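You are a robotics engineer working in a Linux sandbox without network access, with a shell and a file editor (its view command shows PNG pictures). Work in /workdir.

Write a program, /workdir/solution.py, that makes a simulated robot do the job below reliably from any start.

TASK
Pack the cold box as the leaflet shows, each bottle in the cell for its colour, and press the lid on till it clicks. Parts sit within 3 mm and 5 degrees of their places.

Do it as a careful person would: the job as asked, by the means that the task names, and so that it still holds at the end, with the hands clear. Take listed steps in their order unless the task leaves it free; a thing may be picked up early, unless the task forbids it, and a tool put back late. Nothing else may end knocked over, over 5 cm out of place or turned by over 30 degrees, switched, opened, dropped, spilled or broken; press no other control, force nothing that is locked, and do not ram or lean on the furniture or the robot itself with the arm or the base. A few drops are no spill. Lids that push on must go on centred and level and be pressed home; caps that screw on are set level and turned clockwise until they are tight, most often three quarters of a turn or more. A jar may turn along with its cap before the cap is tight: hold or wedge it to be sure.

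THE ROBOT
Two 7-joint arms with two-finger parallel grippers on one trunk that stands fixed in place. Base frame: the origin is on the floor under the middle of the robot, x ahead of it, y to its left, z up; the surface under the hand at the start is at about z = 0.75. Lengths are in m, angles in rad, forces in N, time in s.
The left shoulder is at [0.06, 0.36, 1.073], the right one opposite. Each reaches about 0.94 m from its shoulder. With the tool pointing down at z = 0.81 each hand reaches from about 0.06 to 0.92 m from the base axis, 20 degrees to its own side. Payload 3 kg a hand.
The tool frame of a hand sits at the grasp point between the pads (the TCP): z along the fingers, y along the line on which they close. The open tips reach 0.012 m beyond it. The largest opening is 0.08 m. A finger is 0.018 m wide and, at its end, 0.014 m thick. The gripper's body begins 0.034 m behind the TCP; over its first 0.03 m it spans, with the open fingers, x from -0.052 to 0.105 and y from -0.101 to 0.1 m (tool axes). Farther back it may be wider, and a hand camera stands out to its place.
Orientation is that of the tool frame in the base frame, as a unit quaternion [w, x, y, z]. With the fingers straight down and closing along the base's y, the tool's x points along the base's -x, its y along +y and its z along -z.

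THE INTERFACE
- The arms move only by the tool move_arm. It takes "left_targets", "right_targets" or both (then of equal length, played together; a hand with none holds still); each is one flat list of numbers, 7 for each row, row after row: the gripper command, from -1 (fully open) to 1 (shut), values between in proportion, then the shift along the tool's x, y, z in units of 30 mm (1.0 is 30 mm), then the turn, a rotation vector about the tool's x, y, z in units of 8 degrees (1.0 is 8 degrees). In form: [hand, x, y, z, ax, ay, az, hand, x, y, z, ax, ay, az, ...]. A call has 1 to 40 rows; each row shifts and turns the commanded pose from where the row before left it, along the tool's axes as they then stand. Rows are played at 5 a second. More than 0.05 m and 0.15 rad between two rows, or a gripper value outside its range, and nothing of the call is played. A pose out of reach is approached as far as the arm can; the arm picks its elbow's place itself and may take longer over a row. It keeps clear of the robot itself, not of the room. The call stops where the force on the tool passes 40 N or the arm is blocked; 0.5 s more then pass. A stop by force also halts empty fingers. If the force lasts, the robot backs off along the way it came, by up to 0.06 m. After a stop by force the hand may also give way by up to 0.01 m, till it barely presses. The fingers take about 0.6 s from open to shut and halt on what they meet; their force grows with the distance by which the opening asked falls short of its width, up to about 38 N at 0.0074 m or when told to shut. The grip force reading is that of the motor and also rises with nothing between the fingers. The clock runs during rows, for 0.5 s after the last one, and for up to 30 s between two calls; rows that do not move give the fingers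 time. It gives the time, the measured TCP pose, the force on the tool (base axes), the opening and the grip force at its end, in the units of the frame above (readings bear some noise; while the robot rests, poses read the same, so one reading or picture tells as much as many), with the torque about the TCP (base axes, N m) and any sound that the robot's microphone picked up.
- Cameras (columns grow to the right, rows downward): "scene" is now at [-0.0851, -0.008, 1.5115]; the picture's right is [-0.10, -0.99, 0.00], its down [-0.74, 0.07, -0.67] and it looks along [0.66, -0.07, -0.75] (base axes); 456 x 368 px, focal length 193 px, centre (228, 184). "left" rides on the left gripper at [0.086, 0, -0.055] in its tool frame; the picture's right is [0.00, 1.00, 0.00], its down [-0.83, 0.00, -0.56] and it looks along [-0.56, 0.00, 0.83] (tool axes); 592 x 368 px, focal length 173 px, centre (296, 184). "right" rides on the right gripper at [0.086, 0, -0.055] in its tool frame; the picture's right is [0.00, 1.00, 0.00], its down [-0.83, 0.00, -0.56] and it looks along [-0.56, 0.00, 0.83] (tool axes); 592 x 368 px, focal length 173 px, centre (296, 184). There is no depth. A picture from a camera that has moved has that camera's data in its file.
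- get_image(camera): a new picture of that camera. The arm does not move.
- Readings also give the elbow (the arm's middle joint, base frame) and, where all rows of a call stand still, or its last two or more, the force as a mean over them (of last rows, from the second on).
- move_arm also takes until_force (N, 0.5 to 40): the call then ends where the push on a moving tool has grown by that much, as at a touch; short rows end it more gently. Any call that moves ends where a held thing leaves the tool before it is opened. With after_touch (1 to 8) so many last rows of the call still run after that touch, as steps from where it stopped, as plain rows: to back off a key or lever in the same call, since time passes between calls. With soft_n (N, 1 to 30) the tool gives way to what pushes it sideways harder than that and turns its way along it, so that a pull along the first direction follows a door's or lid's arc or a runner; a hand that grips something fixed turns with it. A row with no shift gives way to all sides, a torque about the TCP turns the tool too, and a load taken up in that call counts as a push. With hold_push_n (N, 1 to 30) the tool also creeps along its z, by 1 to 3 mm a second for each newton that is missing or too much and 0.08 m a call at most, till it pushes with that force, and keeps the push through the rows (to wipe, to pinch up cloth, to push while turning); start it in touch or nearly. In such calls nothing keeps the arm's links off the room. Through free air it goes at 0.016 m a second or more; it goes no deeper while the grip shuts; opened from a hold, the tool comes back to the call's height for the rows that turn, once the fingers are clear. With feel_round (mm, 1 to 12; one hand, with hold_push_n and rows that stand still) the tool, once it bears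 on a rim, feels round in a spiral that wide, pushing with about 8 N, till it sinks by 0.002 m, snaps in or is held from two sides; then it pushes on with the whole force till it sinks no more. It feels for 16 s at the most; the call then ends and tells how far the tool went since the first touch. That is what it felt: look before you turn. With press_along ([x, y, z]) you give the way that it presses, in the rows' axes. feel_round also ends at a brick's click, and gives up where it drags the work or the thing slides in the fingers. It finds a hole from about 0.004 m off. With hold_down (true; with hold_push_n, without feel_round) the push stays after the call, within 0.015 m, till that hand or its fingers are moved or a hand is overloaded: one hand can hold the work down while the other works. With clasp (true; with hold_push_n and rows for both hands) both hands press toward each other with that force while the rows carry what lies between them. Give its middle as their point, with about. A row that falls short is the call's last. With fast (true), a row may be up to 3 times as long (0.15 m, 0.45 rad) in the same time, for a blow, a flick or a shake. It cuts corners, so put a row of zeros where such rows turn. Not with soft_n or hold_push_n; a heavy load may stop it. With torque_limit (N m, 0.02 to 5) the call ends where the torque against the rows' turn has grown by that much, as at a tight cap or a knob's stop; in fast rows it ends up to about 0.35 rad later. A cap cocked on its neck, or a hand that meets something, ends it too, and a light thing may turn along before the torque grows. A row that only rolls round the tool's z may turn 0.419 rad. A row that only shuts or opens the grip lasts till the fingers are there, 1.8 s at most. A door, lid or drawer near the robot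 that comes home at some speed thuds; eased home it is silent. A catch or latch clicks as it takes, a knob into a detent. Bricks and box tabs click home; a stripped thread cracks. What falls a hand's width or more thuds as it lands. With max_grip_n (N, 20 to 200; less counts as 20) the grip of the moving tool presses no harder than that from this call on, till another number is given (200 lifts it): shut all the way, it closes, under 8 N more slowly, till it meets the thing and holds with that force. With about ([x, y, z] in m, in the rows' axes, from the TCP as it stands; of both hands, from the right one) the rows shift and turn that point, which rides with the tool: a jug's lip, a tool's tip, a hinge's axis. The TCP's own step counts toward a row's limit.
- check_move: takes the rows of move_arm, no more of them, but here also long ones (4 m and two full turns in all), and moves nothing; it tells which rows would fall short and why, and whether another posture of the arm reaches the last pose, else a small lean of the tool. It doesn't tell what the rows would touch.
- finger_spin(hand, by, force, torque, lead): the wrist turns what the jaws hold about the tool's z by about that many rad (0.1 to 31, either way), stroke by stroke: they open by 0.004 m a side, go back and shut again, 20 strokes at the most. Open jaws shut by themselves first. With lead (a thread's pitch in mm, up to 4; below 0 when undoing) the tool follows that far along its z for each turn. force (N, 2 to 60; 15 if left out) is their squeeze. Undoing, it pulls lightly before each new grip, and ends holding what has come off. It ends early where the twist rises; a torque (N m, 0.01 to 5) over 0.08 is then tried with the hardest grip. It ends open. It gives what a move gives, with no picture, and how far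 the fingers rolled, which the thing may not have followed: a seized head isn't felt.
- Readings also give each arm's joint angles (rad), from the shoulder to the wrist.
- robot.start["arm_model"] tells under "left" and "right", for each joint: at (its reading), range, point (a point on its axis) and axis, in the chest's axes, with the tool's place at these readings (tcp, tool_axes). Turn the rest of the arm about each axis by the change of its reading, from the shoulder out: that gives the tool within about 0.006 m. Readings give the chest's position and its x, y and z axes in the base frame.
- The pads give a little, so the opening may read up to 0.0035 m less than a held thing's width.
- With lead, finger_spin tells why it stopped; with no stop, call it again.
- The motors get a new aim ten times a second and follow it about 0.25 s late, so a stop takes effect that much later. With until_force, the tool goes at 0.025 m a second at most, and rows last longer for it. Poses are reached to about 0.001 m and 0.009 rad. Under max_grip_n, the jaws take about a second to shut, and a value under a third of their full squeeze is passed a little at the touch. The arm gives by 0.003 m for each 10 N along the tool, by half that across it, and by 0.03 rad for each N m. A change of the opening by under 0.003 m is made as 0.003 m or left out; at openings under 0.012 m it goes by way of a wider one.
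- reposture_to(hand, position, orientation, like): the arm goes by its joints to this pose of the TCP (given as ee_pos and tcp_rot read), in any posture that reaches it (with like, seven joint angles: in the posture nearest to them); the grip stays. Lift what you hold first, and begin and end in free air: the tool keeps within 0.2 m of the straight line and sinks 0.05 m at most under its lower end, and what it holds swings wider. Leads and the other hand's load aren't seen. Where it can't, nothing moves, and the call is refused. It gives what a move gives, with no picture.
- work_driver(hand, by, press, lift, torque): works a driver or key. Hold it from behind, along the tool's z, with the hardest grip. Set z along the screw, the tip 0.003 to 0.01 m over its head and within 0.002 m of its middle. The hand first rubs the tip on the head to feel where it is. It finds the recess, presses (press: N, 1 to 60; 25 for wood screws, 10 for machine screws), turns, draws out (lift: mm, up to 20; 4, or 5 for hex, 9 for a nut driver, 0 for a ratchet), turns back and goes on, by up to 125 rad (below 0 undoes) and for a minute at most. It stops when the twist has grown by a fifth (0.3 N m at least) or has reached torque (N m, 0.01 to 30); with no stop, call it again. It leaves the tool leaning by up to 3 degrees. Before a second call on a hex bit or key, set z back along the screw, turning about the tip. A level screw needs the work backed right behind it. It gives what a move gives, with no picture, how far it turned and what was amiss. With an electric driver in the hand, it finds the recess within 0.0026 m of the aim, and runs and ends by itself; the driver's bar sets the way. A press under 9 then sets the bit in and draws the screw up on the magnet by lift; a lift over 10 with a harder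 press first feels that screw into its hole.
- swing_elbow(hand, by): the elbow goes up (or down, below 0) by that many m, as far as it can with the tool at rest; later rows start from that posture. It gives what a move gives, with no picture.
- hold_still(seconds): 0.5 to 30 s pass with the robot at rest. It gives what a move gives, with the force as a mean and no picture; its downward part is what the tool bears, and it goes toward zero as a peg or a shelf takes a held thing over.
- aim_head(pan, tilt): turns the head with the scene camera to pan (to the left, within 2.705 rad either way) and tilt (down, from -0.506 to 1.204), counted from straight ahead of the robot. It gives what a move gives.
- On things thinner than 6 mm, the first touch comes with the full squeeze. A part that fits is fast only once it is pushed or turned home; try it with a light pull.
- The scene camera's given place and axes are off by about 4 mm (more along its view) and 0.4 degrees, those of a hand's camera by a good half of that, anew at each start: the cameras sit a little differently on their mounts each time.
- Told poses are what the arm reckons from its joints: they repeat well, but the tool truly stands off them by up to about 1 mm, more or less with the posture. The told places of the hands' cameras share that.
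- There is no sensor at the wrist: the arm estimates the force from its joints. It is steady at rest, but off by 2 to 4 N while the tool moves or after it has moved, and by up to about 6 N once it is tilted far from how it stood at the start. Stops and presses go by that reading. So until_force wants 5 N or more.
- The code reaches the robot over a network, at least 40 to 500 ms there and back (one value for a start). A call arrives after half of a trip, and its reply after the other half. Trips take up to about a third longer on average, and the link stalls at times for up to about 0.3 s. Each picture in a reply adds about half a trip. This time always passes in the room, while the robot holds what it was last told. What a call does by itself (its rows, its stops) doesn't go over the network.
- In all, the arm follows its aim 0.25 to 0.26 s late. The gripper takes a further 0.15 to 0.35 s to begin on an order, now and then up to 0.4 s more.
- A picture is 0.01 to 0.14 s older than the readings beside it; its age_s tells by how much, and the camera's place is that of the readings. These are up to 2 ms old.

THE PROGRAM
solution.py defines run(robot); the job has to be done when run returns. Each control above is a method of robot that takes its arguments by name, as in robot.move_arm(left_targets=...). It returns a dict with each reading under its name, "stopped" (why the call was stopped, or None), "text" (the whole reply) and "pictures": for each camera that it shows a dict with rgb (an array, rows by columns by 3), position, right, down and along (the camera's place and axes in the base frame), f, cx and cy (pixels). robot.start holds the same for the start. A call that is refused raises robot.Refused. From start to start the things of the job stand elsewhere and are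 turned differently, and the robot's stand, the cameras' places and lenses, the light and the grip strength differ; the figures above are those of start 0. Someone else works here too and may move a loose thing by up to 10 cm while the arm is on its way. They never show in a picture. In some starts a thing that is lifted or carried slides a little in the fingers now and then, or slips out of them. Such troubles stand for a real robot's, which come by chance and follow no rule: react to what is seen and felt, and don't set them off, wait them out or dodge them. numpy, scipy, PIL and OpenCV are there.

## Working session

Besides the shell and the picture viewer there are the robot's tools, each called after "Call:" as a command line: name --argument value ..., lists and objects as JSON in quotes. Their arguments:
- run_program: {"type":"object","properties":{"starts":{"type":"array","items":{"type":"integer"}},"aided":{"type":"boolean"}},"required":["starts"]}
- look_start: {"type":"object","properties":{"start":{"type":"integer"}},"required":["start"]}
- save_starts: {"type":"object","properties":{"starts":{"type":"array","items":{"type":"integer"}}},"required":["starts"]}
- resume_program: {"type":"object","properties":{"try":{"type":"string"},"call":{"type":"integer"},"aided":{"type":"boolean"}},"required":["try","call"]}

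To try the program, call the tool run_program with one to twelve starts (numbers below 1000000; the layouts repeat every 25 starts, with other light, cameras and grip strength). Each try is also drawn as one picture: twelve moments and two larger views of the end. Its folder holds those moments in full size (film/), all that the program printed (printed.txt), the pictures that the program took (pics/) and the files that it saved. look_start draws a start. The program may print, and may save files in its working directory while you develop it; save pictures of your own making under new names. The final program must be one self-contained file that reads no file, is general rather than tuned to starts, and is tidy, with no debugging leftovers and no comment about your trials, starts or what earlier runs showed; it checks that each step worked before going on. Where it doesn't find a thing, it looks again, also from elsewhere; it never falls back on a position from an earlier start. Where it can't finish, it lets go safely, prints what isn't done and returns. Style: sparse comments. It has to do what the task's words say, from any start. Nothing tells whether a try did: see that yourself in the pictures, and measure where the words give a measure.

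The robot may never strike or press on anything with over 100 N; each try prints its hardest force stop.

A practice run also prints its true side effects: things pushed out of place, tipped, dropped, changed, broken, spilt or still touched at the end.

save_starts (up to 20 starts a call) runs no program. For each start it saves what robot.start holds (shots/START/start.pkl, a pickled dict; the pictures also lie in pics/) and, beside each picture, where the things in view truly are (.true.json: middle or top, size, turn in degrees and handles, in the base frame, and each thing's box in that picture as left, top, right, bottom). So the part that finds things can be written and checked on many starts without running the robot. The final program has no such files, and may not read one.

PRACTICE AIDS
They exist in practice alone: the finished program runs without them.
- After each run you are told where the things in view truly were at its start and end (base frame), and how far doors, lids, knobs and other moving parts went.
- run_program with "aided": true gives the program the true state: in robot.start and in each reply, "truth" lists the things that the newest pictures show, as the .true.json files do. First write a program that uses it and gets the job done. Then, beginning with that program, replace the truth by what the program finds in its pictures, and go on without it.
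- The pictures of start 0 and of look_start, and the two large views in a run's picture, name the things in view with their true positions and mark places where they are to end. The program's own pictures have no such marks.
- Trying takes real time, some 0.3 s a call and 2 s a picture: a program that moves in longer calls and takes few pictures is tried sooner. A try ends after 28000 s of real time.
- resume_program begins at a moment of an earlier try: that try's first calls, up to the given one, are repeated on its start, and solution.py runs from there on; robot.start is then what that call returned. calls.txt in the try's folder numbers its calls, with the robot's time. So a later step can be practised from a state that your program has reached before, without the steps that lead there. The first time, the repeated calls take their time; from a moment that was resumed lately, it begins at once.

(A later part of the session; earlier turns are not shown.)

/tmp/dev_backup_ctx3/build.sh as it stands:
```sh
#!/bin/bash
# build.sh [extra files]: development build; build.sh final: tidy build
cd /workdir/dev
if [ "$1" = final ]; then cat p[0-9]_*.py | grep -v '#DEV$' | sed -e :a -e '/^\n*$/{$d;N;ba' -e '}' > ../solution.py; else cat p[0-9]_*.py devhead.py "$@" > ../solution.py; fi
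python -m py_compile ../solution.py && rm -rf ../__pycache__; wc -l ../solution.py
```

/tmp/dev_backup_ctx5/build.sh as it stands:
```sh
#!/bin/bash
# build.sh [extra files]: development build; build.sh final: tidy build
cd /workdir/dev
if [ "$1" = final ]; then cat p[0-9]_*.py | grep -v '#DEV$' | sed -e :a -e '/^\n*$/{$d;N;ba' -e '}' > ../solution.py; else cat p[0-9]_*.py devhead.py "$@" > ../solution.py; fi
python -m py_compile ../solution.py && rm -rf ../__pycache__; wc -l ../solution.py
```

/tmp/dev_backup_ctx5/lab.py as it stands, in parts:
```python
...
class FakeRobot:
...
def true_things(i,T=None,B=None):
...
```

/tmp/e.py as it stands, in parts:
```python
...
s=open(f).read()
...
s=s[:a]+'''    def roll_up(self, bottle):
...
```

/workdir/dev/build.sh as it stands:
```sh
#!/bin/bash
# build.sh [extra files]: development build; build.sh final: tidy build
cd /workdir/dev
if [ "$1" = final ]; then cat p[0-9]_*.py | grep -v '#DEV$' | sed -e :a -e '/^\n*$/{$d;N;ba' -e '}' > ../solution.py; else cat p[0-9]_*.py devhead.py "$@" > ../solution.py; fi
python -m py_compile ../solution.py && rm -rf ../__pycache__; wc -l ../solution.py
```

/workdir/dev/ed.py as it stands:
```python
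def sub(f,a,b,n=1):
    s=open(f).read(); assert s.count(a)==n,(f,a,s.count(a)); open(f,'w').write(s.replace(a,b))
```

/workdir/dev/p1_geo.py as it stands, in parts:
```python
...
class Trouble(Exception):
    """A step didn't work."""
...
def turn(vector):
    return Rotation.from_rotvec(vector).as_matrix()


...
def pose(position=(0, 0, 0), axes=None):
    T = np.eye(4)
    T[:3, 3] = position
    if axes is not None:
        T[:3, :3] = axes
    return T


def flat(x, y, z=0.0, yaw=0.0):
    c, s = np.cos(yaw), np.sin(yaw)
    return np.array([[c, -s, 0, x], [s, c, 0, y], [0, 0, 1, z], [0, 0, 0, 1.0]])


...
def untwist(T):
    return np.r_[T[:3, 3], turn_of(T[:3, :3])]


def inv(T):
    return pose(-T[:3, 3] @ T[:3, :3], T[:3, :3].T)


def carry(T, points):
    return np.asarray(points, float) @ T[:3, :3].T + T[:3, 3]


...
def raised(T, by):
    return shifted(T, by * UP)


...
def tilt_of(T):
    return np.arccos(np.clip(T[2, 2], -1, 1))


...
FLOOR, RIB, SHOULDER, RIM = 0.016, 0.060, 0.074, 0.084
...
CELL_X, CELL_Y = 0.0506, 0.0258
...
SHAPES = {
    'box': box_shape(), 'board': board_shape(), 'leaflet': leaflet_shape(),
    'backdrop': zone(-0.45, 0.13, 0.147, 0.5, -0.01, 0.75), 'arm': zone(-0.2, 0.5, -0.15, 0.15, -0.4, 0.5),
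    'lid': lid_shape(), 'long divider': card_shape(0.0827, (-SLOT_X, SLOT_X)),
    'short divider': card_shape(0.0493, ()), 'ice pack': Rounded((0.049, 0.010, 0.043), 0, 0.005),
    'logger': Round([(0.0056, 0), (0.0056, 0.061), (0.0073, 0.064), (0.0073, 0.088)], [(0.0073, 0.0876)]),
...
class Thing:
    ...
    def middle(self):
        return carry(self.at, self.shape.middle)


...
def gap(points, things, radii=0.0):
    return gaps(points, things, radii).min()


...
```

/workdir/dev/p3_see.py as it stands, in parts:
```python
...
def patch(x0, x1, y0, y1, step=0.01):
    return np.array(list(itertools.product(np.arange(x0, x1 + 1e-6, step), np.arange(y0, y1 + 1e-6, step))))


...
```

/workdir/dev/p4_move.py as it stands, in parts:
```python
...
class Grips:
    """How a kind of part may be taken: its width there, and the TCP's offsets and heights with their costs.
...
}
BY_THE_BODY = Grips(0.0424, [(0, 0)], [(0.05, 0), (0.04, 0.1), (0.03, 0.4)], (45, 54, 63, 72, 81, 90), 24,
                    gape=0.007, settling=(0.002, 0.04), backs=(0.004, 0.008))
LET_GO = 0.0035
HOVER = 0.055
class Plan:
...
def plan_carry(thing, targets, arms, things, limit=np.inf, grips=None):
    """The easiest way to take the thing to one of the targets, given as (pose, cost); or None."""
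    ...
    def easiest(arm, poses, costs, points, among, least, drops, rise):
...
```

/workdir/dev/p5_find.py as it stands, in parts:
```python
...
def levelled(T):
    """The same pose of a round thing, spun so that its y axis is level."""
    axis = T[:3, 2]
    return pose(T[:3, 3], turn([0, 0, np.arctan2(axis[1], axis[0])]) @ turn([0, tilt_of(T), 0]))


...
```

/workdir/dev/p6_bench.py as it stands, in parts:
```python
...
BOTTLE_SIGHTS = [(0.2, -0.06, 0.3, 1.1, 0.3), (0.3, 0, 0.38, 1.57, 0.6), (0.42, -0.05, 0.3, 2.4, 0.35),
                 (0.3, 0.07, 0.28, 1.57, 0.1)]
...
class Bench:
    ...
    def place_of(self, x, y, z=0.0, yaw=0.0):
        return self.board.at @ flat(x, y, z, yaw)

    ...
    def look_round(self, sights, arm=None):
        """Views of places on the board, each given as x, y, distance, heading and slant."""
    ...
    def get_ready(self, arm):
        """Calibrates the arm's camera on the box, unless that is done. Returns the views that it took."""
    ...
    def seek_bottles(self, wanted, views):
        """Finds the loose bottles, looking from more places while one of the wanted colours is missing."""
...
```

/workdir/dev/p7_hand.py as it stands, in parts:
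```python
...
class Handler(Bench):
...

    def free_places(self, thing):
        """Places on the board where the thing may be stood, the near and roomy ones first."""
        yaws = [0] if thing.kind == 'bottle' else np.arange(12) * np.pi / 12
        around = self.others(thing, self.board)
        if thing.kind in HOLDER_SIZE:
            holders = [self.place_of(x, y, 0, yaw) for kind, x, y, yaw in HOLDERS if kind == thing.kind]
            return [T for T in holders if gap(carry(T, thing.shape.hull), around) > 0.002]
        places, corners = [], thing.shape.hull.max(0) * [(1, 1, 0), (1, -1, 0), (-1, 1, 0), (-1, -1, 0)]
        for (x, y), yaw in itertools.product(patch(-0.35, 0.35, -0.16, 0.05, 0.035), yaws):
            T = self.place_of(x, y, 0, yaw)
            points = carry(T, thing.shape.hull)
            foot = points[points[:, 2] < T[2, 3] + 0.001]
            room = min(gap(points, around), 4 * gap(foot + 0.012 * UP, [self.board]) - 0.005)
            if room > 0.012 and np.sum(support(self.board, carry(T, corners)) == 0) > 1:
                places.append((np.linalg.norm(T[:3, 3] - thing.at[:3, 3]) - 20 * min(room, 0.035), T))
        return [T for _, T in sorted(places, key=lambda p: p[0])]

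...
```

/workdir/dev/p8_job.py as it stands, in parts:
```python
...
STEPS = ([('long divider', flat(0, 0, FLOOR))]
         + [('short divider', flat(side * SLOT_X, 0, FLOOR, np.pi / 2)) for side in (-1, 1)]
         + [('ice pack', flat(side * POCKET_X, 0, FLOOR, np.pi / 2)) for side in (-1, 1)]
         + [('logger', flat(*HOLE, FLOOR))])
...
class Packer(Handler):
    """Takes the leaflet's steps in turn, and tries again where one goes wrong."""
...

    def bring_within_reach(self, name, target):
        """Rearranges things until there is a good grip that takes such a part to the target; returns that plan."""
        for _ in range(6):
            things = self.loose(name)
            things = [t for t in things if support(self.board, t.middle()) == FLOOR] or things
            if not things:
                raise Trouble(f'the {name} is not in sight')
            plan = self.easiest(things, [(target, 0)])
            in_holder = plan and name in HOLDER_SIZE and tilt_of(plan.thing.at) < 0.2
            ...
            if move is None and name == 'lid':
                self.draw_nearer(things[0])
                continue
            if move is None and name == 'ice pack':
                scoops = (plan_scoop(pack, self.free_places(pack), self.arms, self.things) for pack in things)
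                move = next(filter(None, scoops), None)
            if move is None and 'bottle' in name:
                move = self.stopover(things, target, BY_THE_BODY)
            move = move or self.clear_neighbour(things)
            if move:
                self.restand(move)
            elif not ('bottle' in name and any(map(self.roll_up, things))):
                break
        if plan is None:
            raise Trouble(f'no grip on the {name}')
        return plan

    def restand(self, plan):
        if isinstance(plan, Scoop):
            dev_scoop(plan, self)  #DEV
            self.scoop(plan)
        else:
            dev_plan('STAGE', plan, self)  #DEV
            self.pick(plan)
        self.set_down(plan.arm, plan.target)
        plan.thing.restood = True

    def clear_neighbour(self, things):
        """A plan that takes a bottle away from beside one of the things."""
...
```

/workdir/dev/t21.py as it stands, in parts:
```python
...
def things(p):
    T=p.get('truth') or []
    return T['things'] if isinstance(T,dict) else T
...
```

```bash
cd /workdir/dev; cat ed.py; python - <<'E'
from ed import sub
sub('p4_move.py', """BY_THE_BODY = Grips(0.0424, [(0, 0)], [(0.05, 0), (0.04, 0.1), (0.03, 0.4)], (45, 54, 63, 72, 81, 90), 24,
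                    gape=0.007, settling=(0.002, 0.04), backs=(0.004, 0.008))
""", """BY_THE_BODY = Grips(0.0424, [(0, 0)], [(0.05, 0), (0.04, 0.1), (0.03, 0.4), (0.02, 0.8)],
                    (45, 54, 63, 72, 81, 90, 105, 120, 135), 24, settling=(0.002, 0.04), backs=(0.004, 0.008))
STANDING = [flat(0, 0, 0, k * np.pi / 12) for k in range(12)]
LYING = [flat(0, 0, 0.0216, k * np.pi / 4) @ pose((-0.046, 0, 0), turn([0, np.pi / 2, 0])) for k in range(8)]
""")
sub('p7_hand.py', """    def free_places(self, thing):
        \"\"\"Places on the board where the thing may be stood, the near and roomy ones first.\"\"\"
        yaws = [0] if thing.kind == 'bottle' else np.arange(12) * np.pi / 12
""", """    def free_places(self, thing, stances=None):
        \"\"\"Places on the board where the thing may be put, the near and roomy ones first.\"\"\"
        stances = stances or STANDING[:1 if thing.kind == 'bottle' else None]
""")
sub('p7_hand.py', """        for (x, y), yaw in itertools.product(patch(-0.35, 0.35, -0.16, 0.05, 0.035), yaws):
            T = self.place_of(x, y, 0, yaw)
""", """        for (x, y), stance in itertools.product(patch(-0.35, 0.35, -0.16, 0.05, 0.035), stances):
            T = self.place_of(x, y) @ stance
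""")
sub('p8_job.py', """    def bring_within_reach(self""", """    def lay_aside(self, bottles):
        \"\"\"A plan that lays one of the bottles down in the open, where the same arm can stand it up.\"\"\"
        for bottle in bottles:
            stops, others = [], self.others(bottle)
            for T in self.free_places(bottle, LYING):
                there = Thing('bottle', T)
                x, y, _ = carry(inv(self.board.at), there.middle())
                crowded = any(np.linalg.norm(untwist(inv(S) @ T) * (1, 1, 1, 0.1, 0.1, 0.1)) < 0.07 for S, _ in stops)
                if abs(x) < 0.3 and -0.11 < y < 0.03 and not crowded and len(stops) < 16:
                    onward = plan_carry(there, [(self.place_of(x, y), 0)], self.arms, others + [there])
                    stops.append((T, onward.cost if onward else np.inf))
            plan = self.easiest([bottle], [stop for stop in stops if stop[1] < np.inf], BY_THE_BODY)
            if plan:
                return plan
        return None

    def bring_within_reach(self""")
sub('p8_job.py', """            move = move or self.clear_neighbour(things)
""", """            move = move or self.clear_neighbour(things)
            if move is None and 'bottle' in name:
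                move = self.lay_aside(things)
""")
sub('p8_job.py', """        plan.thing.restood = True
""", """        plan.thing.restood = isinstance(plan, Scoop) or tilt_of(plan.target) < 0.2
""")
E
cat > t70.py <<'E'
# coverage of fallen bottles, offline
from lab import *
import lab
seed,n,zone_=int(sys.argv[1]),int(sys.argv[2]),sys.argv[3]
rng=np.random.default_rng(seed)
lab.VERB=False
def rest(b,x,y,yaw):
    sh=SHAPES['bottle']; best=None
    for tilt in np.radians(np.arange(66,115,3)):
        R=turn([0,0,yaw])@turn([0,tilt,0])
        T=b.place_of(x,y,0.06)@pose(axes=R)@pose((0,0,-.04))
        for _ in range(6): T=raised(T,-gap(carry(T,dense),[b.board]))
        z=carry(T,(0,0,.04))[2]
        if best is None or z<best[0]: best=(z,T)
    return best[1]
a=np.arange(24)*np.pi/12
dense=np.array([(r*np.cos(t),r*np.sin(t),z) for r,z in [(.0185,0)]+[(.0215,z) for z in np.arange(.005,.061,.005)]+[(.0149,.073),(.0148,.083),(.0148,.092)] for t in a])
for c in range(n):
    i=int(rng.integers(25)); b=Packer(FakeRobot(i)); T=true_things(i)
    b.box,b.board,b.backdrop=T[:3]; b.things=[t for t in T if t.kind in('box','board','backdrop','leaflet','lid')]
    if not any(t.kind=='leaflet' for t in T): continue
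    for name,cell in STEPS: t=Thing(name,b.box.at@cell); t.packed=True; b.things.append(t)
    for k in range(3): t=Thing('bottle',b.box.at@flat((k-1)*CELL_X,CELL_Y,FLOOR),'pink'); t.packed=True; b.things.append(t)
    for _ in range(200):
        x,y={'back':(rng.uniform(.14,.45),rng.uniform(.06,.17)),'all':(rng.uniform(-.15,.45),rng.uniform(-.2,.15))}[zone_]; yaw=rng.uniform(0,2*np.pi)
        P=rest(b,x,y,yaw)
        if gap(carry(P,dense),b.others(b.board))>0: break
    bot=Thing('bottle',levelled(P),'green'); b.things.append(bot); log=[]
    def restand(plan):
        log.append('%s%s(%s %d %.1f)'%('lay' if tilt_of(plan.target)>.2 else 'stand','B' if plan.grips is BY_THE_BODY else '',plan.arm.side[0],np.degrees(np.arctan2(plan.style[0,2],-plan.style[2,2])),plan.cost)); plan.thing.at=plan.target; plan.thing.restood=tilt_of(plan.target)<.2
    b.restand=restand
    def ready(arm): raise Trouble('ROLL')
    b.get_ready=ready
    t0=time.time()
    try: p=b.bring_within_reach('green bottle',b.box.at@flat(0,-CELL_Y,FLOOR)); res='ok %.1f'%p.cost
    except Trouble as e: res=str(e).upper()
    L=[carry(inv(b.board.at),t.at[:3,3]) for t in b.things if t.kind=='leaflet'][0]
    print('L%02d'%i,(carry(inv(b.board.at),carry(P,(0,0,.046)))*1e3).round(),'yaw %3d tilt %d'%(np.degrees(yaw),np.degrees(tilt_of(P))),'leaf',(L[:2]*1e3).round(),*log,res,'%.0fs'%(time.time()-t0),flush=True)
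E
export OMP_NUM_THREADS=1 OPENBLAS_NUM_THREADS=1; (timeout 500 python t70.py 1 30 back > /tmp/o1 2>&1 & timeout 500 python t70.py 2 30 all > /tmp/o2 2>&1; wait); cat /tmp/o1; echo; cat /tmp/o2
```

```text
def sub(f,a,b,n=1):
    s=open(f).read(); assert s.count(a)==n,(f,a,s.count(a)); open(f,'w').write(s.replace(a,b))
L11 [429.  79.  12.] yaw 152 tilt 89 leaf [348. 235.] standB(r -63 4.4) ok 0.0 17s
L12 [301.  98.  17.] yaw 163 tilt 99 leaf [349. 231.] layB(l 81 6.5) ok 1.7 38s
L24 [264.  88.  21.] yaw 100 tilt 92 leaf [353. 229.] layB(r 63 4.6) stand(r 53 2.2) ok 0.0 40s
L03 [230.  82.  21.] yaw  41 tilt 89 leaf [348. 235.] stand(r 72 5.6) ok 0.0 7s
L10 [277.  64.  21.] yaw 213 tilt 89 leaf [351. 216.] stand(r 63 2.7) ok 0.0 8s
L15 [393.  76.  21.] yaw 310 tilt 92 leaf [350. 231.] stand(l 53 2.6) ok 0.0 8s
L21 [285.  84.  21.] yaw 259 tilt 81 leaf [352. 247.] stand(r 24 1.1) ok 0.0 8s
L21 [401.  85.  16.] yaw 289 tilt 89 leaf [352. 247.] stand(l 36 2.5) ok 0.0 7s
L24 [348.  82.  22.] yaw 299 tilt 81 leaf [353. 229.] ok 0.9 0s
L24 [354.  86.  21.] yaw  94 tilt 89 leaf [353. 229.] layB(r 63 4.5) stand(r 53 2.2) ok 0.0 41s
L13 [308.  88.  21.] yaw  92 tilt 89 leaf [352. 259.] stand(r 72 3.4) ok 0.0 6s
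L10 [293.  78.  22.] yaw 282 tilt 87 leaf [351. 216.] stand(l 36 1.7) ok 0.0 7s
L07 [373. 121.  12.] yaw 144 tilt 89 leaf [351. 254.] ROLL 31s
L18 [398.  77.  20.] yaw 141 tilt 81 leaf [348. 235.] stand(r 63 2.9) ok 0.0 7s
L07 [361. 115.  12.] yaw 338 tilt 89 leaf [351. 254.] stand(r -63 4.9) ok 0.0 7s
L24 [149.  89.  21.] yaw 305 tilt 81 leaf [353. 229.] stand(r -72 4.6) ok 0.0 7s
L05 [219.  62.  21.] yaw 278 tilt 89 leaf [349. 235.] stand(r 45 3.7) ok 0.0 8s
L13 [324.  61.  21.] yaw 205 tilt 89 leaf [352. 259.] stand(r 53 2.2) ok 0.0 7s
L14 [434.  71.  12.] yaw 258 tilt 89 leaf [349. 278.] stand(l 53 4.3) ok 0.0 9s
L03 [228.  80.  21.] yaw  69 tilt 89 leaf [348. 235.] stand(r 72 5.2) ok 0.0 7s
L15 [170.  80.  22.] yaw 318 tilt 87 leaf [350. 231.] ok 1.7 0s
L13 [243.  66.  21.] yaw  33 tilt 89 leaf [352. 259.] stand(r -63 2.8) ok 0.0 7s
L12 [336.  60.  21.] yaw 329 tilt 89 leaf [349. 231.] ok 1.6 0s
L24 [289. 108.  14.] yaw 164 tilt 92 leaf [353. 229.] ROLL 34s
L20 [259.  69.  21.] yaw  24 tilt 89 leaf [349. 235.] stand(r 53 3.9) ok 0.0 7s
L03 [296. 103.  14.] yaw  13 tilt 99 leaf [348. 235.] layB(l 89 7.2) ok 1.7 30s

L20 [248. -56.  21.] yaw 227 tilt 89 leaf [349. 235.] standB(l -72 3.5) ok 0.0 19s
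L06 [  82. -130.   21.] yaw 124 tilt 89 leaf [353. 251.] layB(l 89 5.1) ok 1.6 33s
L14 [ -83. -133.   36.] yaw 318 tilt 89 leaf [349. 278.] ok 2.1 0s
L12 [231. -58.  21.] yaw 185 tilt 89 leaf [349. 231.] layB(l 72 4.3) ok 1.7 40s
L19 [388.  10.  21.] yaw 298 tilt 89 leaf [351. 264.] ok 1.8 0s
L14 [276. -44.  21.] yaw 323 tilt 89 leaf [349. 278.] ok 1.8 0s
L08 [200.  71.  21.] yaw 146 tilt 89 leaf [349. 235.] layB(l 89 5.4) ok 1.7 36s
L20 [407.  60.  17.] yaw 206 tilt 93 leaf [349. 235.] stand(r 45 2.7) ok 0.0 7s
L22 [412.  75.  17.] yaw   4 tilt 102 leaf [348. 235.] layB(l 72 4.8) ok 1.7 36s
L15 [ 352. -159.   31.] yaw  20 tilt 111 leaf [350. 231.] stand(l 72 4.8) ok 0.0 8s
L12 [ -67. -124.   36.] yaw 158 tilt 89 leaf [349. 231.] stand(l 63 4.2) ok 0.0 6s
L24 [193.  72.  21.] yaw  23 tilt 89 leaf [353. 229.] stand(r -89 4.6) ok 0.0 7s
L20 [394.  98.  18.] yaw 285 tilt 84 leaf [349. 235.] ok 2.2 0s
L04 [ 219. -164.   37.] yaw  91 tilt 89 leaf [348. 235.] stand(r -63 3.1) ok 0.1 8s
L15 [327.  87.  22.] yaw 196 tilt 87 leaf [350. 231.] stand(r 53 2.2) ok 0.0 8s
L14 [219. 140.  12.] yaw  15 tilt 89 leaf [349. 278.] standB(r -81 6.0) ok 0.0 14s
L19 [ 272. -134.   36.] yaw 197 tilt 96 leaf [351. 264.] stand(r 53 2.8) ok 0.0 7s
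L13 [396.  41.  21.] yaw  73 tilt 92 leaf [352. 259.] stand(r 53 2.5) ok 0.0 7s
L07 [ 347. -160.   33.] yaw 348 tilt 108 leaf [351. 254.] stand(l -89 4.7) ok 0.0 9s
L03 [231.  39.  21.] yaw 320 tilt 89 leaf [348. 235.] ok 1.9 0s
L17 [   5. -106.   36.] yaw 152 tilt 96 leaf [348. 235.] layB(l 89 5.8) ok 1.7 27s
L06 [ 415. -147.   15.] yaw 186 tilt 87 leaf [353. 251.] stand(r 53 2.9) ok 0.1 7s
L20 [ 394. -111.   21.] yaw 257 tilt 87 leaf [349. 235.] stand(l 36 2.8) ok 0.1 7s
L16 [ 295. -191.   34.] yaw 251 tilt 105 leaf [353. 247.] stand(r 72 5.4) ok 0.1 8s
L13 [210. -41.  21.] yaw  83 tilt 89 leaf [352. 259.] stand(r -72 4.3) ok 0.0 6s
L07 [  69. -164.   36.] yaw  54 tilt 96 leaf [351. 254.] standB(r -63 5.6) ok 0.1 25s
L13 [343. -34.  21.] yaw  99 tilt 89 leaf [352. 259.] ok 1.6 0s
```

```bash
cd /workdir/dev; cat > x.py <<'E'

def _survey(self):
    B = flat(0.774, -0.0665, 0.759, np.radians(-135))
    self.box, self.board, self.backdrop = (Thing(k, B) for k in ('box', 'board', 'backdrop'))
    self.leaflet = Thing('leaflet', flat(0.702, -0.495, 0.75, np.radians(-136)))
    self.things = [self.box, self.board, self.backdrop, self.leaflet, Thing('lid', flat(0.921, 0.168, 0.759, np.radians(-45)))]
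    cells = [(-1, 1, 'pink'), (0, 1, 'yellow'), (1, 1, 'green'), (-1, -1, 'yellow'), (0, -1, 'green'), (1, -1, 'pink')]
    for name, cell in STEPS: t = Thing(name, B @ cell); t.packed = True; self.things.append(t)
    for c, r, col in cells[:4]: t = Thing('bottle', B @ flat(c * CELL_X, r * CELL_Y, FLOOR), col); t.packed = True; self.things.append(t)
    self.arms[0].parked = True
    self.skip = 10
    views = self.get_ready(self.arms[1]); self.board.at = self.backdrop.at = self.box.at
    self.seek_bottles(['green', 'pink'], views + self.look_round(BOTTLE_SIGHTS))
    return cells
_pack = Packer.pack
def _pack2(self, name, cell):
    if self.skip: self.skip -= 1; return
    _pack(self, name, cell)
Packer.survey, Packer.pack = _survey, _pack2
E
./build.sh x.py
```

```text
2446 ../solution.py
```

Call:
resume_program --try "064_start156" --call 395 --aided true

```text
start 156: the program ran to its end; ended at 1235 s after 131 calls; force stops 0; side effects: none; picture: runs/065_start156/film.png
truly, at the start (base frame, m): long divider middle [0.708, 0.042, 0.787], turned -135.0 degrees; short divider middle [0.714, 0.127, 0.787], turned -135.0 degrees; short divider middle [0.622, 0.035, 0.787], turned -135.0 degrees; ice pack middle [0.504, -0.129, 0.802], turned -135.0 degrees; ice pack middle [0.448, -0.186, 0.802], turned -135.0 degrees; pink yoghurt bottle middle [0.609, -0.291, 0.805], turned -135.0 degrees; yellow yoghurt bottle middle [0.457, -0.286, 0.805], turned 127.0 degrees; green yoghurt bottle middle [0.614, -0.16, 0.805], turned 169.0 degrees; yellow yoghurt bottle middle [0.662, -0.238, 0.805], turned -135.0 degrees; green yoghurt bottle middle [0.707, -0.337, 0.793], turned -133.0 degrees; pink yoghurt bottle middle [0.559, -0.244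, 0.805], turned -17.0 degrees; temperature logger middle [0.575, -0.073, 0.803], turned -135.0 degrees; cold box lid middle [0.921, 0.168, 0.795], turned -45.0 degrees; cold box leaflet middle [0.702, -0.494, 0.883], turned -135.0 degrees; cold box middle [0.774, -0.067, 0.801], turned -135.0 degrees; packing board middle [0.73, -0.023, 0.767], turned -135.0 degrees
truly, at the end (base frame, m): cold box lid middle [0.774, -0.066, 0.869], turned -135.0 degrees; cold box leaflet middle [0.702, -0.495, 0.883], turned -136.0 degrees
The box is packed and shut.
```

```bash
cd /workdir/runs/065_start156; cut -c1-200 log.txt | grep -v "calib\|steady"
```

```text
908.8 #1 v-1 KEY right joints allow a turn about the tool's z of [1.396, -4.712]
928.1 #14 v6 bottle pink 0.811 0.821 [278.1 -27.0 45.6] 0.159
928.1 #14 v6 bottle green 0.691 0.849 [321.1 112.4 14.6] 103
928.1 #14 v6 STAGE green bottle right [3.9 0.0 29.0] lean -105 skew 180 drop 0 cost 10.4 from [338.1 70.9 24.9] tilt 103 to [199.0 -90.0 21.6]
966.1 #16 v7 refit green bottle [69.2] 156 [-1.0 -0.1 -0.3 -1.7 -6.4 -0.0] 50 51.1 1
972.4 #19 v7 shut 42 36.9 [3.1 0.3 29.0]
980.3 #22 v8 gauge 0.614 112 [2.2 0.1 0.1 6.0 -1.6 -0.1] 30.9 far 33.4 [2.2 0.1 0.1 5.8 -1.1 -0.1] 42
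985.1 #24 v8 set 2.13 [-0.8 0.0 -0.4]
988.5 #26 v8 STAGE green bottle left [-2.4 0.0 89.7] lean 36 skew -165 drop 0 cost 5.18 from [199.0 -90.0 21.6] tilt 90 to [210.0 -90.0 0.0]
1004.7 #28 v8 KEY left joints allow a turn about the tool's z of [2.793, -3.142]
1019.2 #35 v12 refit green bottle [72.2] 124 [2.2 -1.3 0.9 5.1 30.2 -0.0] 42 44.9 1
1025.5 #38 v12 shut 29 36.6 [-2.2 -1.6 89.6]
1032.0 #41 v13 gauge 0.533 133 [0.1 1.0 -0.3 13.5 -5.4 0.1] 22.6 far 22.5 [-0.1 1.0 -0.2 13.5 -7.4 0.1] 29
1037.2 #43 v13 set 1.31 [-2.1 -0.1 1.4]
1040.7 #45 v13 PLAN green bottle right [0.0 0.0 86.5] lean 0 skew 135 drop 0 cost 0.00576 from [210.0 -90.0 0.0] tilt 0.0113 to [0.0 -25.8 16.0]
1050.8 #48 v14 refit green bottle [83.2] 118 [-0.2 1.8 0.1 -2.1 1.9 0.0] 50.9 51.6 1
1057.1 #51 v14 shut 29.3 37.2 [0.7 -0.8 85.5]
1062.3 #54 v15 gauge 0.798 118 [1.3 -0.1 1.0 4.3 17.8 0.0] 55.4 far 57.1 [2.0 -0.1 0.5 3.8 23.5 0.0] 29.3
1064.0 #56 v16 gauge 0.757 118 [1.2 -0.0 0.7 2.5 10.3 -0.0] 51.7 far 54.9 [2.3 -0.0 0.3 2.2 23.7 0.0] 29.3
1064.0 #56 v16    true [-0.6 -0.7 71.1] tilt 1 span 1 boxerr [-0.3 1.3 0.0 1.8 0.5 2.4]
1071.1 #58 v16 down [0.4 -0.8 0.8] [-0.9 -1.0 0.6] True
1074.5 #61 v17 check green bottle 0.829 81 [0.3 -0.8 0.0 -2.8 -5.0 -0.0] [0.8 0.4 1.5 5.5 13.3 10.0] 1
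1074.5 #61 v17    true [0.4 -0.7 0.1] tilt 0 span -0 boxerr [-0.3 1.3 0.0 1.8 0.5 2.4]
1074.5 #62 v18 centre 0.832 [0.3 -1.0]
1074.5 #62 v18    true [0.4 -0.7 0.1] tilt 0 span -0 boxerr [-0.5 1.3 -0.0 2.3 1.4 3.0]
1074.5 #62 v18 PLAN pink bottle right [0.0 0.0 86.5] lean 0 skew 150 drop 0 cost 0.0048 from [278.2 -27.0 -0.4] tilt 0.159 to [50.6 -25.5 16.0]
1078.5 #64 v19 refit pink bottle [81.4] 118 [0.2 0.4 -0.1 -1.3 -3.9 0.0] 51.6 51.9 1
1084.8 #67 v19 shut 29 37 [0.4 -0.0 87.2]
1090.0 #70 v20 gauge 0.796 121 [1.4 -0.0 0.9 3.6 8.6 0.0] 57.2 far 59 [2.1 -0.0 0.6 3.2 15.0 -0.1] 29
1091.7 #72 v21 gauge 0.802 121 [1.2 -0.0 0.9 3.3 6.5 -0.0] 57.8 far 58.6 [2.0 -0.0 0.5 3.2 13.7 -0.0] 29
1091.7 #72 v21    true [-1.0 0.5 72.0] tilt 1 span 1 boxerr [-0.2 1.2 -0.1 2.8 2.0 2.5]
1098.9 #74 v21 down [1.1 -1.0 0.7] [-0.7 0.5 0.5] True
1102.2 #77 v22 check pink bottle 0.821 73 [0.5 -0.8 0.9 -2.0 -0.5 0.0] [0.8 0.4 1.5 6.3 13.7 10.0] 1
1102.2 #77 v22    true [1.0 -0.5 -0.0] tilt 0 span -0 boxerr [-0.2 1.2 -0.1 2.8 2.0 2.5]
1102.2 #78 v23 centre 0.785 [1.1 -1.0]
1102.2 #78 v23    true [1.0 -0.5 -0.0] tilt 0 span -0 boxerr [-0.4 1.4 -0.1 2.9 2.3 2.1]
1102.2 #78 v23 STAGE lid left [-28.0 0.0 68.0] lean 30 skew 0 drop 0 cost 4.05 from [-269.1 -62.0 0.1] tilt 0 to [315.0 15.0 0.0]
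1124.0 #83 v25 refit lid [90.9 92.3] 622 [1.9 0.0 0.9 0.3 -0.7 0.0] 364 362 1
1130.8 #86 v25 shut 14.5 37.1 [-28.2 -0.4 69.0]
1144.9 #91 v26 set 0.619 [0.6 0.6 1.1]
1148.5 #93 v26 PLAN lid right [0.0 0.0 68.0] lean 0 skew 180 drop 0 cost 0.268 from [315.0 15.0 0.0] tilt 0.0113 to [0.2 0.2 74.1]
1158.0 #95 v26 hop [-25.2 8.6 21.7 23.3 -5.4 15.8 5.4] [-25.0 8.8 21.6 23.2 -5.6 15.9 5.6] [374.6 573.5 1109] 11.7 None
1159.8 #96 v26 hop [-23.8 4.3 20.5 20.5 -3.9 19.3 4.5] [-23.5 4.5 20.3 20.4 -4.0 19.4 4.6] [374.6 573.5 1135] 34.8 None
1162.0 #97 v26 hop [-19.3 -2.5 15.3 19.9 -4.2 20.3 3.6] [-19.3 -2.6 15.2 19.9 -4.1 20.2 3.5] [374.4 573.7 1151] 61.6 None
1163.8 #98 v26 hop [-14.8 -5.5 10.5 22.3 -3.3 16.1 2.7] [-14.9 -5.6 10.6 22.3 -3.3 16.1 2.6] [373.6 573.9 1151] 51.4 None
1165.5 #99 v26 hop [-11.3 -5.6 6.6 23.8 -2.1 13.7 1.8] [-10.9 -5.5 6.3 23.8 -2.3 13.8 2.0] [373.7 573.9 1136] 32.3 None
1167.0 #100 v26 hop [-8.5 -5.4 3.3 24.9 -1.0 12.1 0.9] [-8.2 -5.4 3.0 24.9 -1.2 12.2 1.1] [373.4 573.9 1107] 15.2 None
1168.7 #101 v26 hop [-6.0 -5.2 0.0 25.8 0.0 10.8 0.0] [-5.9 -5.2 -0.1 25.8 -0.1 10.8 0.1] [373.6 574.3 1073] 0 None
1168.7 #101 v26 STRAIGHTENED left [-5.9 -5.2 -0.1 25.8 -0.1 10.8 0.1]
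1180.3 #107 v29 refit lid [93.9 85.4] 552 [0.2 0.4 0.7 3.2 2.9 6.0] 327 327 1
1187.1 #110 v29 shut 14.7 36.7 [0.4 0.2 68.1]
1195.5 #116 v30 gauge 0.962 185 [-0.2 0.0 1.3 -1.1 4.0 1.9] 125 far 126 [-0.3 0.0 1.3 -1.1 4.0 1.9] 25
1197.2 #118 v31 gauge 0.958 185 [-0.4 0.0 1.4 -1.0 3.7 1.8] 124 far 126 [-0.5 0.0 1.4 -0.9 3.6 1.9] 25.3
1197.2 #118 v31    true [0.0 -0.0 22.0] tilt 0 span 1 boxerr [-0.3 1.4 -0.2 3.7 -0.1 0.1]
1214.1 #123 v31 down [-0.3 0.4 5.2] [0.8 -1.7 0.5] True
1214.1 #124 v32 gauge 0.923 185 [-0.3 0.0 1.4 -1.4 3.6 1.1] 117 far 117 [-0.4 0.0 1.4 -1.4 3.5 1.0] 25.3
1214.1 #124 v32 slope 7.15 [-0.2 0.4 5.2]
1214.1 #124 v32    true [0.0 -0.0 3.0] tilt 0 span 2 boxerr [-0.3 1.4 -0.2 3.7 -0.1 0.1]
1221.0 #125 v32 KEY heard snap
1221.0 #125 v32 SOUND heard snap
1221.0 #125 v32 press [-2.0 -3.3 2.5] snap
1229.0 #130 v34 check lid 0.906 491 [-0.0 -0.0 0.5 2.1 -4.4 -0.1] [0.3 0.3 0.3 1.3 1.1 0.9] 1
1229.0 #130 v34    true [0.0 0.0 -0.0] tilt 0 span 0 boxerr [-0.3 1.4 -0.2 3.7 -0.1 0.1]
1229.0 #130 v34 DONE
```

```bash
cd /workdir/dev; sed -i "s/^ODDS = .*/ODDS = {'bottle': 0.4, 'ice pack': 0.5, 'lid': 0.2}/; s/^SEED = .*/SEED = 'b'/" slip.py; ./build.sh slip.py; cat t51.py | head -30
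```

```text
2457 ../solution.py
"""true final offsets of packed parts in aided runs"""
from lab import *
cells={'bottle':[(c*CELL_X,r*CELL_Y) for r in(1,-1) for c in(-1,0,1)],'ice pack':[(-POCKET_X,0),(POCKET_X,0)],'short':[(-SLOT_X,0),(SLOT_X,0)],'long':[(0,0)],'logger':[HOLE]}
A={k:[] for k in cells}
for d in sorted(sum([glob.glob('/workdir/runs/'+g) for g in sys.argv[1:]],[])):
    last={}; B=None; first=True
    for f in sorted(glob.glob(d+'/v*.pkl')):
        T=pickle.load(open(f,'rb'))['truth'] or []
        T=T['things'] if isinstance(T,dict) else T
        b=[t for t in T if t['name']=='cold box']
        if b: B=flat(*b[0]['centre'][:2],.759,np.radians(b[0]['yaw'])); bb=b[0]
        if B is None: continue
        for t in T:
            for k,C in cells.items():
                if k in t['name'] and t['foot_top_z'][0]<.779:
                    p=carry(inv(B),t['centre'])[:2]; j=np.argmin(np.linalg.norm(np.array(C)-p,axis=1)); e=p-C[j]
                    if np.linalg.norm(e)<.012: last[k,j]=(e*1e3,t['tilt'])
    if not last: continue
    print(d[-11:],' '.join('%4.1f,%4.1f|'%tuple(last['bottle',j][0]) if ('bottle',j) in last else '         |' for j in range(6)), bb['centre'],bb['yaw'])
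    for (k,j),(e,t) in last.items(): A[k].append((*e,t,j))
for k,a in A.items():
    a=np.array(a); r=np.hypot(a[:,0],a[:,1])
    print(k,len(a),'mean',a[:,:2].mean(0).round(2),'sd',a[:,:2].std(0).round(2),'r pct',np.percentile(r,[50,90,99,100]).round(1),'tilt max',a[:,2].max())
a=np.array(A['bottle'])
for j in range(6): print(j,a[a[:,3]==j][:,:2].mean(0).round(2),a[a[:,3]==j][:,:2].std(0).round(2))
```

Call:
run_program --starts '[157,158,159,160,161,162]' --aided true

```text
start 157: the program ran to its end; ended at 753 s after 407 calls; force stops 0; side effects: none; picture: runs/066_start157/film.png
truly, at the start (base frame, m): long divider middle [0.672, 0.077, 0.787], turned -135.0 degrees; short divider middle [0.679, 0.163, 0.787], turned -135.0 degrees; short divider middle [0.587, 0.071, 0.787], turned -135.0 degrees; ice pack middle [0.469, -0.094, 0.802], turned -135.0 degrees; ice pack middle [0.412, -0.151, 0.802], turned -135.0 degrees; pink yoghurt bottle middle [0.612, -0.278, 0.805], turned 122.0 degrees; yellow yoghurt bottle middle [0.587, -0.014, 0.805], turned 33.0 degrees; green yoghurt bottle middle [0.568, -0.122, 0.805], turned -29.0 degrees; yellow yoghurt bottle middle [0.46, -0.436, 0.796], turned -153.0 degrees; green yoghurt bottle middle [0.546, -0.317, 0.805], turned -102.0 degrees; pink yoghurt bottle middle [0.482, -0.012, 0.805], turned 46.0 degrees; temperature logger middle [0.54, -0.037, 0.803], turned -135.0 degrees; cold box lid middle [0.931, 0.252, 0.795], turned -20.0 degrees; cold box leaflet middle [0.67, -0.46, 0.883], turned -136.0 degrees; packing board middle [0.695, 0.012, 0.767], turned -135.0 degrees; cold box middle [0.739, -0.032, 0.801], turned -135.0 degrees
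truly, at the end (base frame, m): cold box lid middle [0.739, -0.032, 0.869], turned 45.0 degrees; cold box leaflet middle [0.67, -0.46, 0.883], turned -136.0 degrees
Trying again: the yellow bottle did not come up.
Trying again: the right hand did not get through (made-up: the held thing left the tool).
Trying again: the right hand did not get through (made-up: the held thing left the tool).
Trying again: the pink bottle did not come up.
The box is packed and shut.

start 158: the program ran to its end; ended at 880 s after 412 calls; force stops 0; side effects: none; picture: runs/066_start158/film.png
truly, at the start (base frame, m): long divider middle [0.672, 0.148, 0.787], turned -135.0 degrees; short divider middle [0.679, 0.233, 0.787], turned -135.0 degrees; short divider middle [0.587, 0.142, 0.787], turned -135.0 degrees; ice pack middle [0.469, -0.023, 0.802], turned -135.0 degrees; ice pack middle [0.412, -0.08, 0.802], turned -135.0 degrees; pink yoghurt bottle middle [0.524, -0.261, 0.805], turned 16.0 degrees; yellow yoghurt bottle middle [0.369, -0.252, 0.771], turned -46.0 degrees; green yoghurt bottle middle [0.495, -0.123, 0.805], turned 65.0 degrees; yellow yoghurt bottle middle [0.686, -0.197, 0.794], turned -31.0 degrees; green yoghurt bottle middle [0.46, -0.306, 0.796], turned -145.0 degrees; pink yoghurt bottle middle [0.552, -0.19, 0.805], turned 151.0 degrees; temperature logger middle [0.54, 0.033, 0.803], turned -135.0 degrees; cold box lid middle [0.904, 0.325, 0.795], turned 5.0 degrees; cold box leaflet middle [0.659, -0.374, 0.883], turned -135.0 degrees; cold box middle [0.739, 0.039, 0.801], turned -135.0 degrees; packing board middle [0.695, 0.083, 0.767], turned -135.0 degrees
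truly, at the end (base frame, m): cold box lid middle [0.74, 0.039, 0.869], turned 45.0 degrees; cold box leaflet middle [0.66, -0.374, 0.883], turned -135.0 degrees
Trying again: the fingers did not get down to the yellow bottle.
Trying again: the yellow bottle did not come up.
Trying again: the left hand did not get through (made-up: the held thing left the tool).
The box is packed and shut.

start 159: the program ran to its end; ended at 942 s after 496 calls; force stops 0; side effects: none; picture: runs/066_start159/film.png
truly, at the start (base frame, m): long divider middle [0.672, 0.148, 0.787], turned -135.0 degrees; short divider middle [0.679, 0.233, 0.787], turned -135.0 degrees; short divider middle [0.587, 0.141, 0.787], turned -135.0 degrees; ice pack middle [0.469, -0.023, 0.802], turned -135.0 degrees; ice pack middle [0.412, -0.08, 0.802], turned -135.0 degrees; pink yoghurt bottle middle [0.573, -0.185, 0.805], turned -135.0 degrees; yellow yoghurt bottle middle [0.357, -0.24, 0.771], turned -46.0 degrees; green yoghurt bottle middle [0.359, -0.126, 0.805], turned 82.0 degrees; yellow yoghurt bottle middle [0.626, -0.132, 0.805], turned -135.0 degrees; green yoghurt bottle middle [0.481, -0.305, 0.796], turned -81.0 degrees; pink yoghurt bottle middle [0.535, -0.102, 0.805], turned -34.0 degrees; temperature logger middle [0.54, 0.033, 0.803], turned -135.0 degrees; cold box lid middle [0.892, 0.325, 0.795], turned -160.0 degrees; packing board middle [0.695, 0.083, 0.767], turned -135.0 degrees; cold box middle [0.739, 0.039, 0.801], turned -135.0 degrees; cold box leaflet middle [0.659, -0.373, 0.883], turned -135.0 degrees
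truly, at the end (base frame, m): cold box lid middle [0.739, 0.038, 0.869], turned -135.0 degrees; cold box leaflet middle [0.659, -0.373, 0.883], turned -135.0 degrees
Trying again: the ice pack did not come up.
Trying again: the left hand did not get through (made-up: the held thing left the tool).
Trying again: the left hand did not get through (made-up: the held thing left the tool).
Trying again: the yellow bottle did not come up.
Trying again: the left hand did not get through (stopped in row 4 (left hand): the held thing left the tool; the commanded pose is now the measured one).
Trying again: the left hand did not get through (made-up: the held thing left the tool).
The box is packed and shut.

start 160: the program ran to its end; ended at 897 s after 452 calls; force stops 0; side effects: none; picture: runs/066_start160/film.png
truly, at the start (base frame, m): long divider middle [0.521, 0.18, 0.787], turned -90.0 degrees; short divider middle [0.465, 0.245, 0.787], turned -90.0 degrees; short divider middle [0.465, 0.115, 0.787], turned -90.0 degrees; ice pack middle [0.498, -0.085, 0.802], turned -90.0 degrees; ice pack middle [0.498, -0.165, 0.802], turned -90.0 degrees; pink yoghurt bottle middle [0.686, -0.125, 0.805], turned -90.0 degrees; yellow yoghurt bottle middle [0.455, -0.319, 0.771], turned -179.0 degrees; green yoghurt bottle middle [0.608, -0.05, 0.805], turned -90.0 degrees; yellow yoghurt bottle middle [0.686, -0.05, 0.805], turned -90.0 degrees; green yoghurt bottle middle [0.701, -0.33, 0.796], turned 42.0 degrees; pink yoghurt bottle middle [0.661, -0.209, 0.805], turned -179.0 degrees; temperature logger middle [0.508, 0.005, 0.803], turned -90.0 degrees; cold box lid middle [0.639, 0.458, 0.795], turned 104.0 degrees; woven sack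 middle [0.942, 0.255, 1.122]; cold box leaflet middle [0.861, -0.201, 0.883], turned -89.0 degrees; cold box middle [0.645, 0.15, 0.801], turned -90.0 degrees
truly, at the end (base frame, m): cold box lid middle [0.646, 0.149, 0.869], turned 90.0 degrees
Trying again: the left hand did not get through (made-up: the held thing left the tool).
Trying again: the left hand did not get through (made-up: the held thing left the tool).
Trying again: the green bottle does not go in.
The box is packed and shut.

start 161: the program ran to its end; ended at 971 s after 381 calls; force stops 0; side effects: none; picture: runs/066_start161/film.png
truly, at the start (base frame, m): long divider middle [0.708, 0.112, 0.787], turned -135.0 degrees; short divider middle [0.714, 0.198, 0.787], turned -135.0 degrees; short divider middle [0.622, 0.106, 0.787], turned -135.0 degrees; ice pack middle [0.504, -0.059, 0.802], turned -135.0 degrees; ice pack middle [0.448, -0.115, 0.802], turned -135.0 degrees; pink yoghurt bottle middle [0.605, -0.247, 0.805], turned -172.0 degrees; yellow yoghurt bottle middle [0.366, -0.137, 0.805], turned -17.0 degrees; green yoghurt bottle middle [0.6, -0.126, 0.805], turned -33.0 degrees; yellow yoghurt bottle middle [0.662, -0.167, 0.805], turned -135.0 degrees; green yoghurt bottle middle [0.532, -0.353, 0.796], turned -70.0 degrees; pink yoghurt bottle middle [0.566, -0.18, 0.805], turned 130.0 degrees; temperature logger middle [0.575, -0.002, 0.803], turned -135.0 degrees; cold box lid middle [0.955, 0.274, 0.795], turned 66.0 degrees; cold box leaflet middle [0.694, -0.408, 0.883], turned -135.0 degrees; cold box middle [0.774, 0.004, 0.801], turned -135.0 degrees; packing board middle [0.73, 0.047, 0.767], turned -135.0 degrees
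truly, at the end (base frame, m): long divider middle [0.774, 0.003, 0.803], turned -135.0 degrees; short divider middle [0.792, 0.02, 0.803], turned 135.0 degrees; short divider middle [0.757, -0.015, 0.803], turned 135.0 degrees; ice pack middle [0.85, 0.079, 0.818], turned -135.0 degrees; ice pack middle [0.536, -0.164, 0.769], turned -25.0 degrees; pink yoghurt bottle middle [0.785, 0.191, 0.805], turned -149.0 degrees; yellow yoghurt bottle middle [0.366, -0.137, 0.805], turned -17.0 degrees; green yoghurt bottle middle [0.641, 0.049, 0.805], turned -16.0 degrees; yellow yoghurt bottle middle [0.662, -0.167, 0.805], turned -135.0 degrees; green yoghurt bottle middle [0.532, -0.353, 0.796], turned -70.0 degrees; pink yoghurt bottle middle [0.633, -0.208, 0.78], turned 62.0 degrees; temperature logger middle [0.575, -0.002, 0.803], turned -135.0 degrees; cold box lid middle [0.955, 0.274, 0.795], turned 65.0 degrees; cold box leaflet middle [0.694, -0.408, 0.883], turned -135.0 degrees
Trying again: the left hand did not get through (made-up: the held thing left the tool).
Trying again: the ice pack did not come up.
Trying again: something is in the way of the pink bottle.
Trying again: no grip on the ice pack.
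Trying again: no grip on the ice pack.
Trying again: no grip on the ice pack.
Trying again: no grip on the ice pack.
Trying again: no grip on the ice pack.
Trying again: no grip on the ice pack.
Trying again: no grip on the ice pack.
Trying again: no grip on the ice pack.
Stopped: no grip on the ice pack. Not done: ice pack, logger, pink bottle, yellow bottle, green bottle, yellow bottle, green bottle, pink bottle, lid.

start 162: the program ran to its end; ended at 606 s after 317 calls; force stops 0; side effects: none; picture: runs/066_start162/film.png
truly, at the start (base frame, m): long divider middle [0.672, 0.219, 0.787], turned -135.0 degrees; short divider middle [0.679, 0.304, 0.787], turned -135.0 degrees; short divider middle [0.587, 0.212, 0.787], turned -135.0 degrees; ice pack middle [0.469, 0.047, 0.802], turned -135.0 degrees; ice pack middle [0.412, -0.009, 0.802], turned -135.0 degrees; pink yoghurt bottle middle [0.601, -0.138, 0.805], turned 2.0 degrees; yellow yoghurt bottle middle [0.435, -0.117, 0.805], turned -62.0 degrees; green yoghurt bottle middle [0.525, -0.055, 0.805], turned -27.0 degrees; yellow yoghurt bottle middle [0.642, -0.062, 0.805], turned 12.0 degrees; green yoghurt bottle middle [0.516, -0.186, 0.805], turned -103.0 degrees; pink yoghurt bottle middle [0.353, -0.029, 0.805], turned 143.0 degrees; temperature logger middle [0.539, 0.104, 0.803], turned -135.0 degrees; cold box lid middle [0.909, 0.378, 0.795], turned -33.0 degrees; cold box leaflet middle [0.656, -0.3, 0.883], turned -135.0 degrees; packing board middle [0.695, 0.154, 0.767], turned -135.0 degrees; cold box middle [0.739, 0.11, 0.801], turned -135.0 degrees
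truly, at the end (base frame, m): cold box lid middle [0.74, 0.11, 0.869], turned 45.0 degrees
Trying again: the left hand did not get through (made-up: the held thing left the tool).
The box is packed and shut.
```

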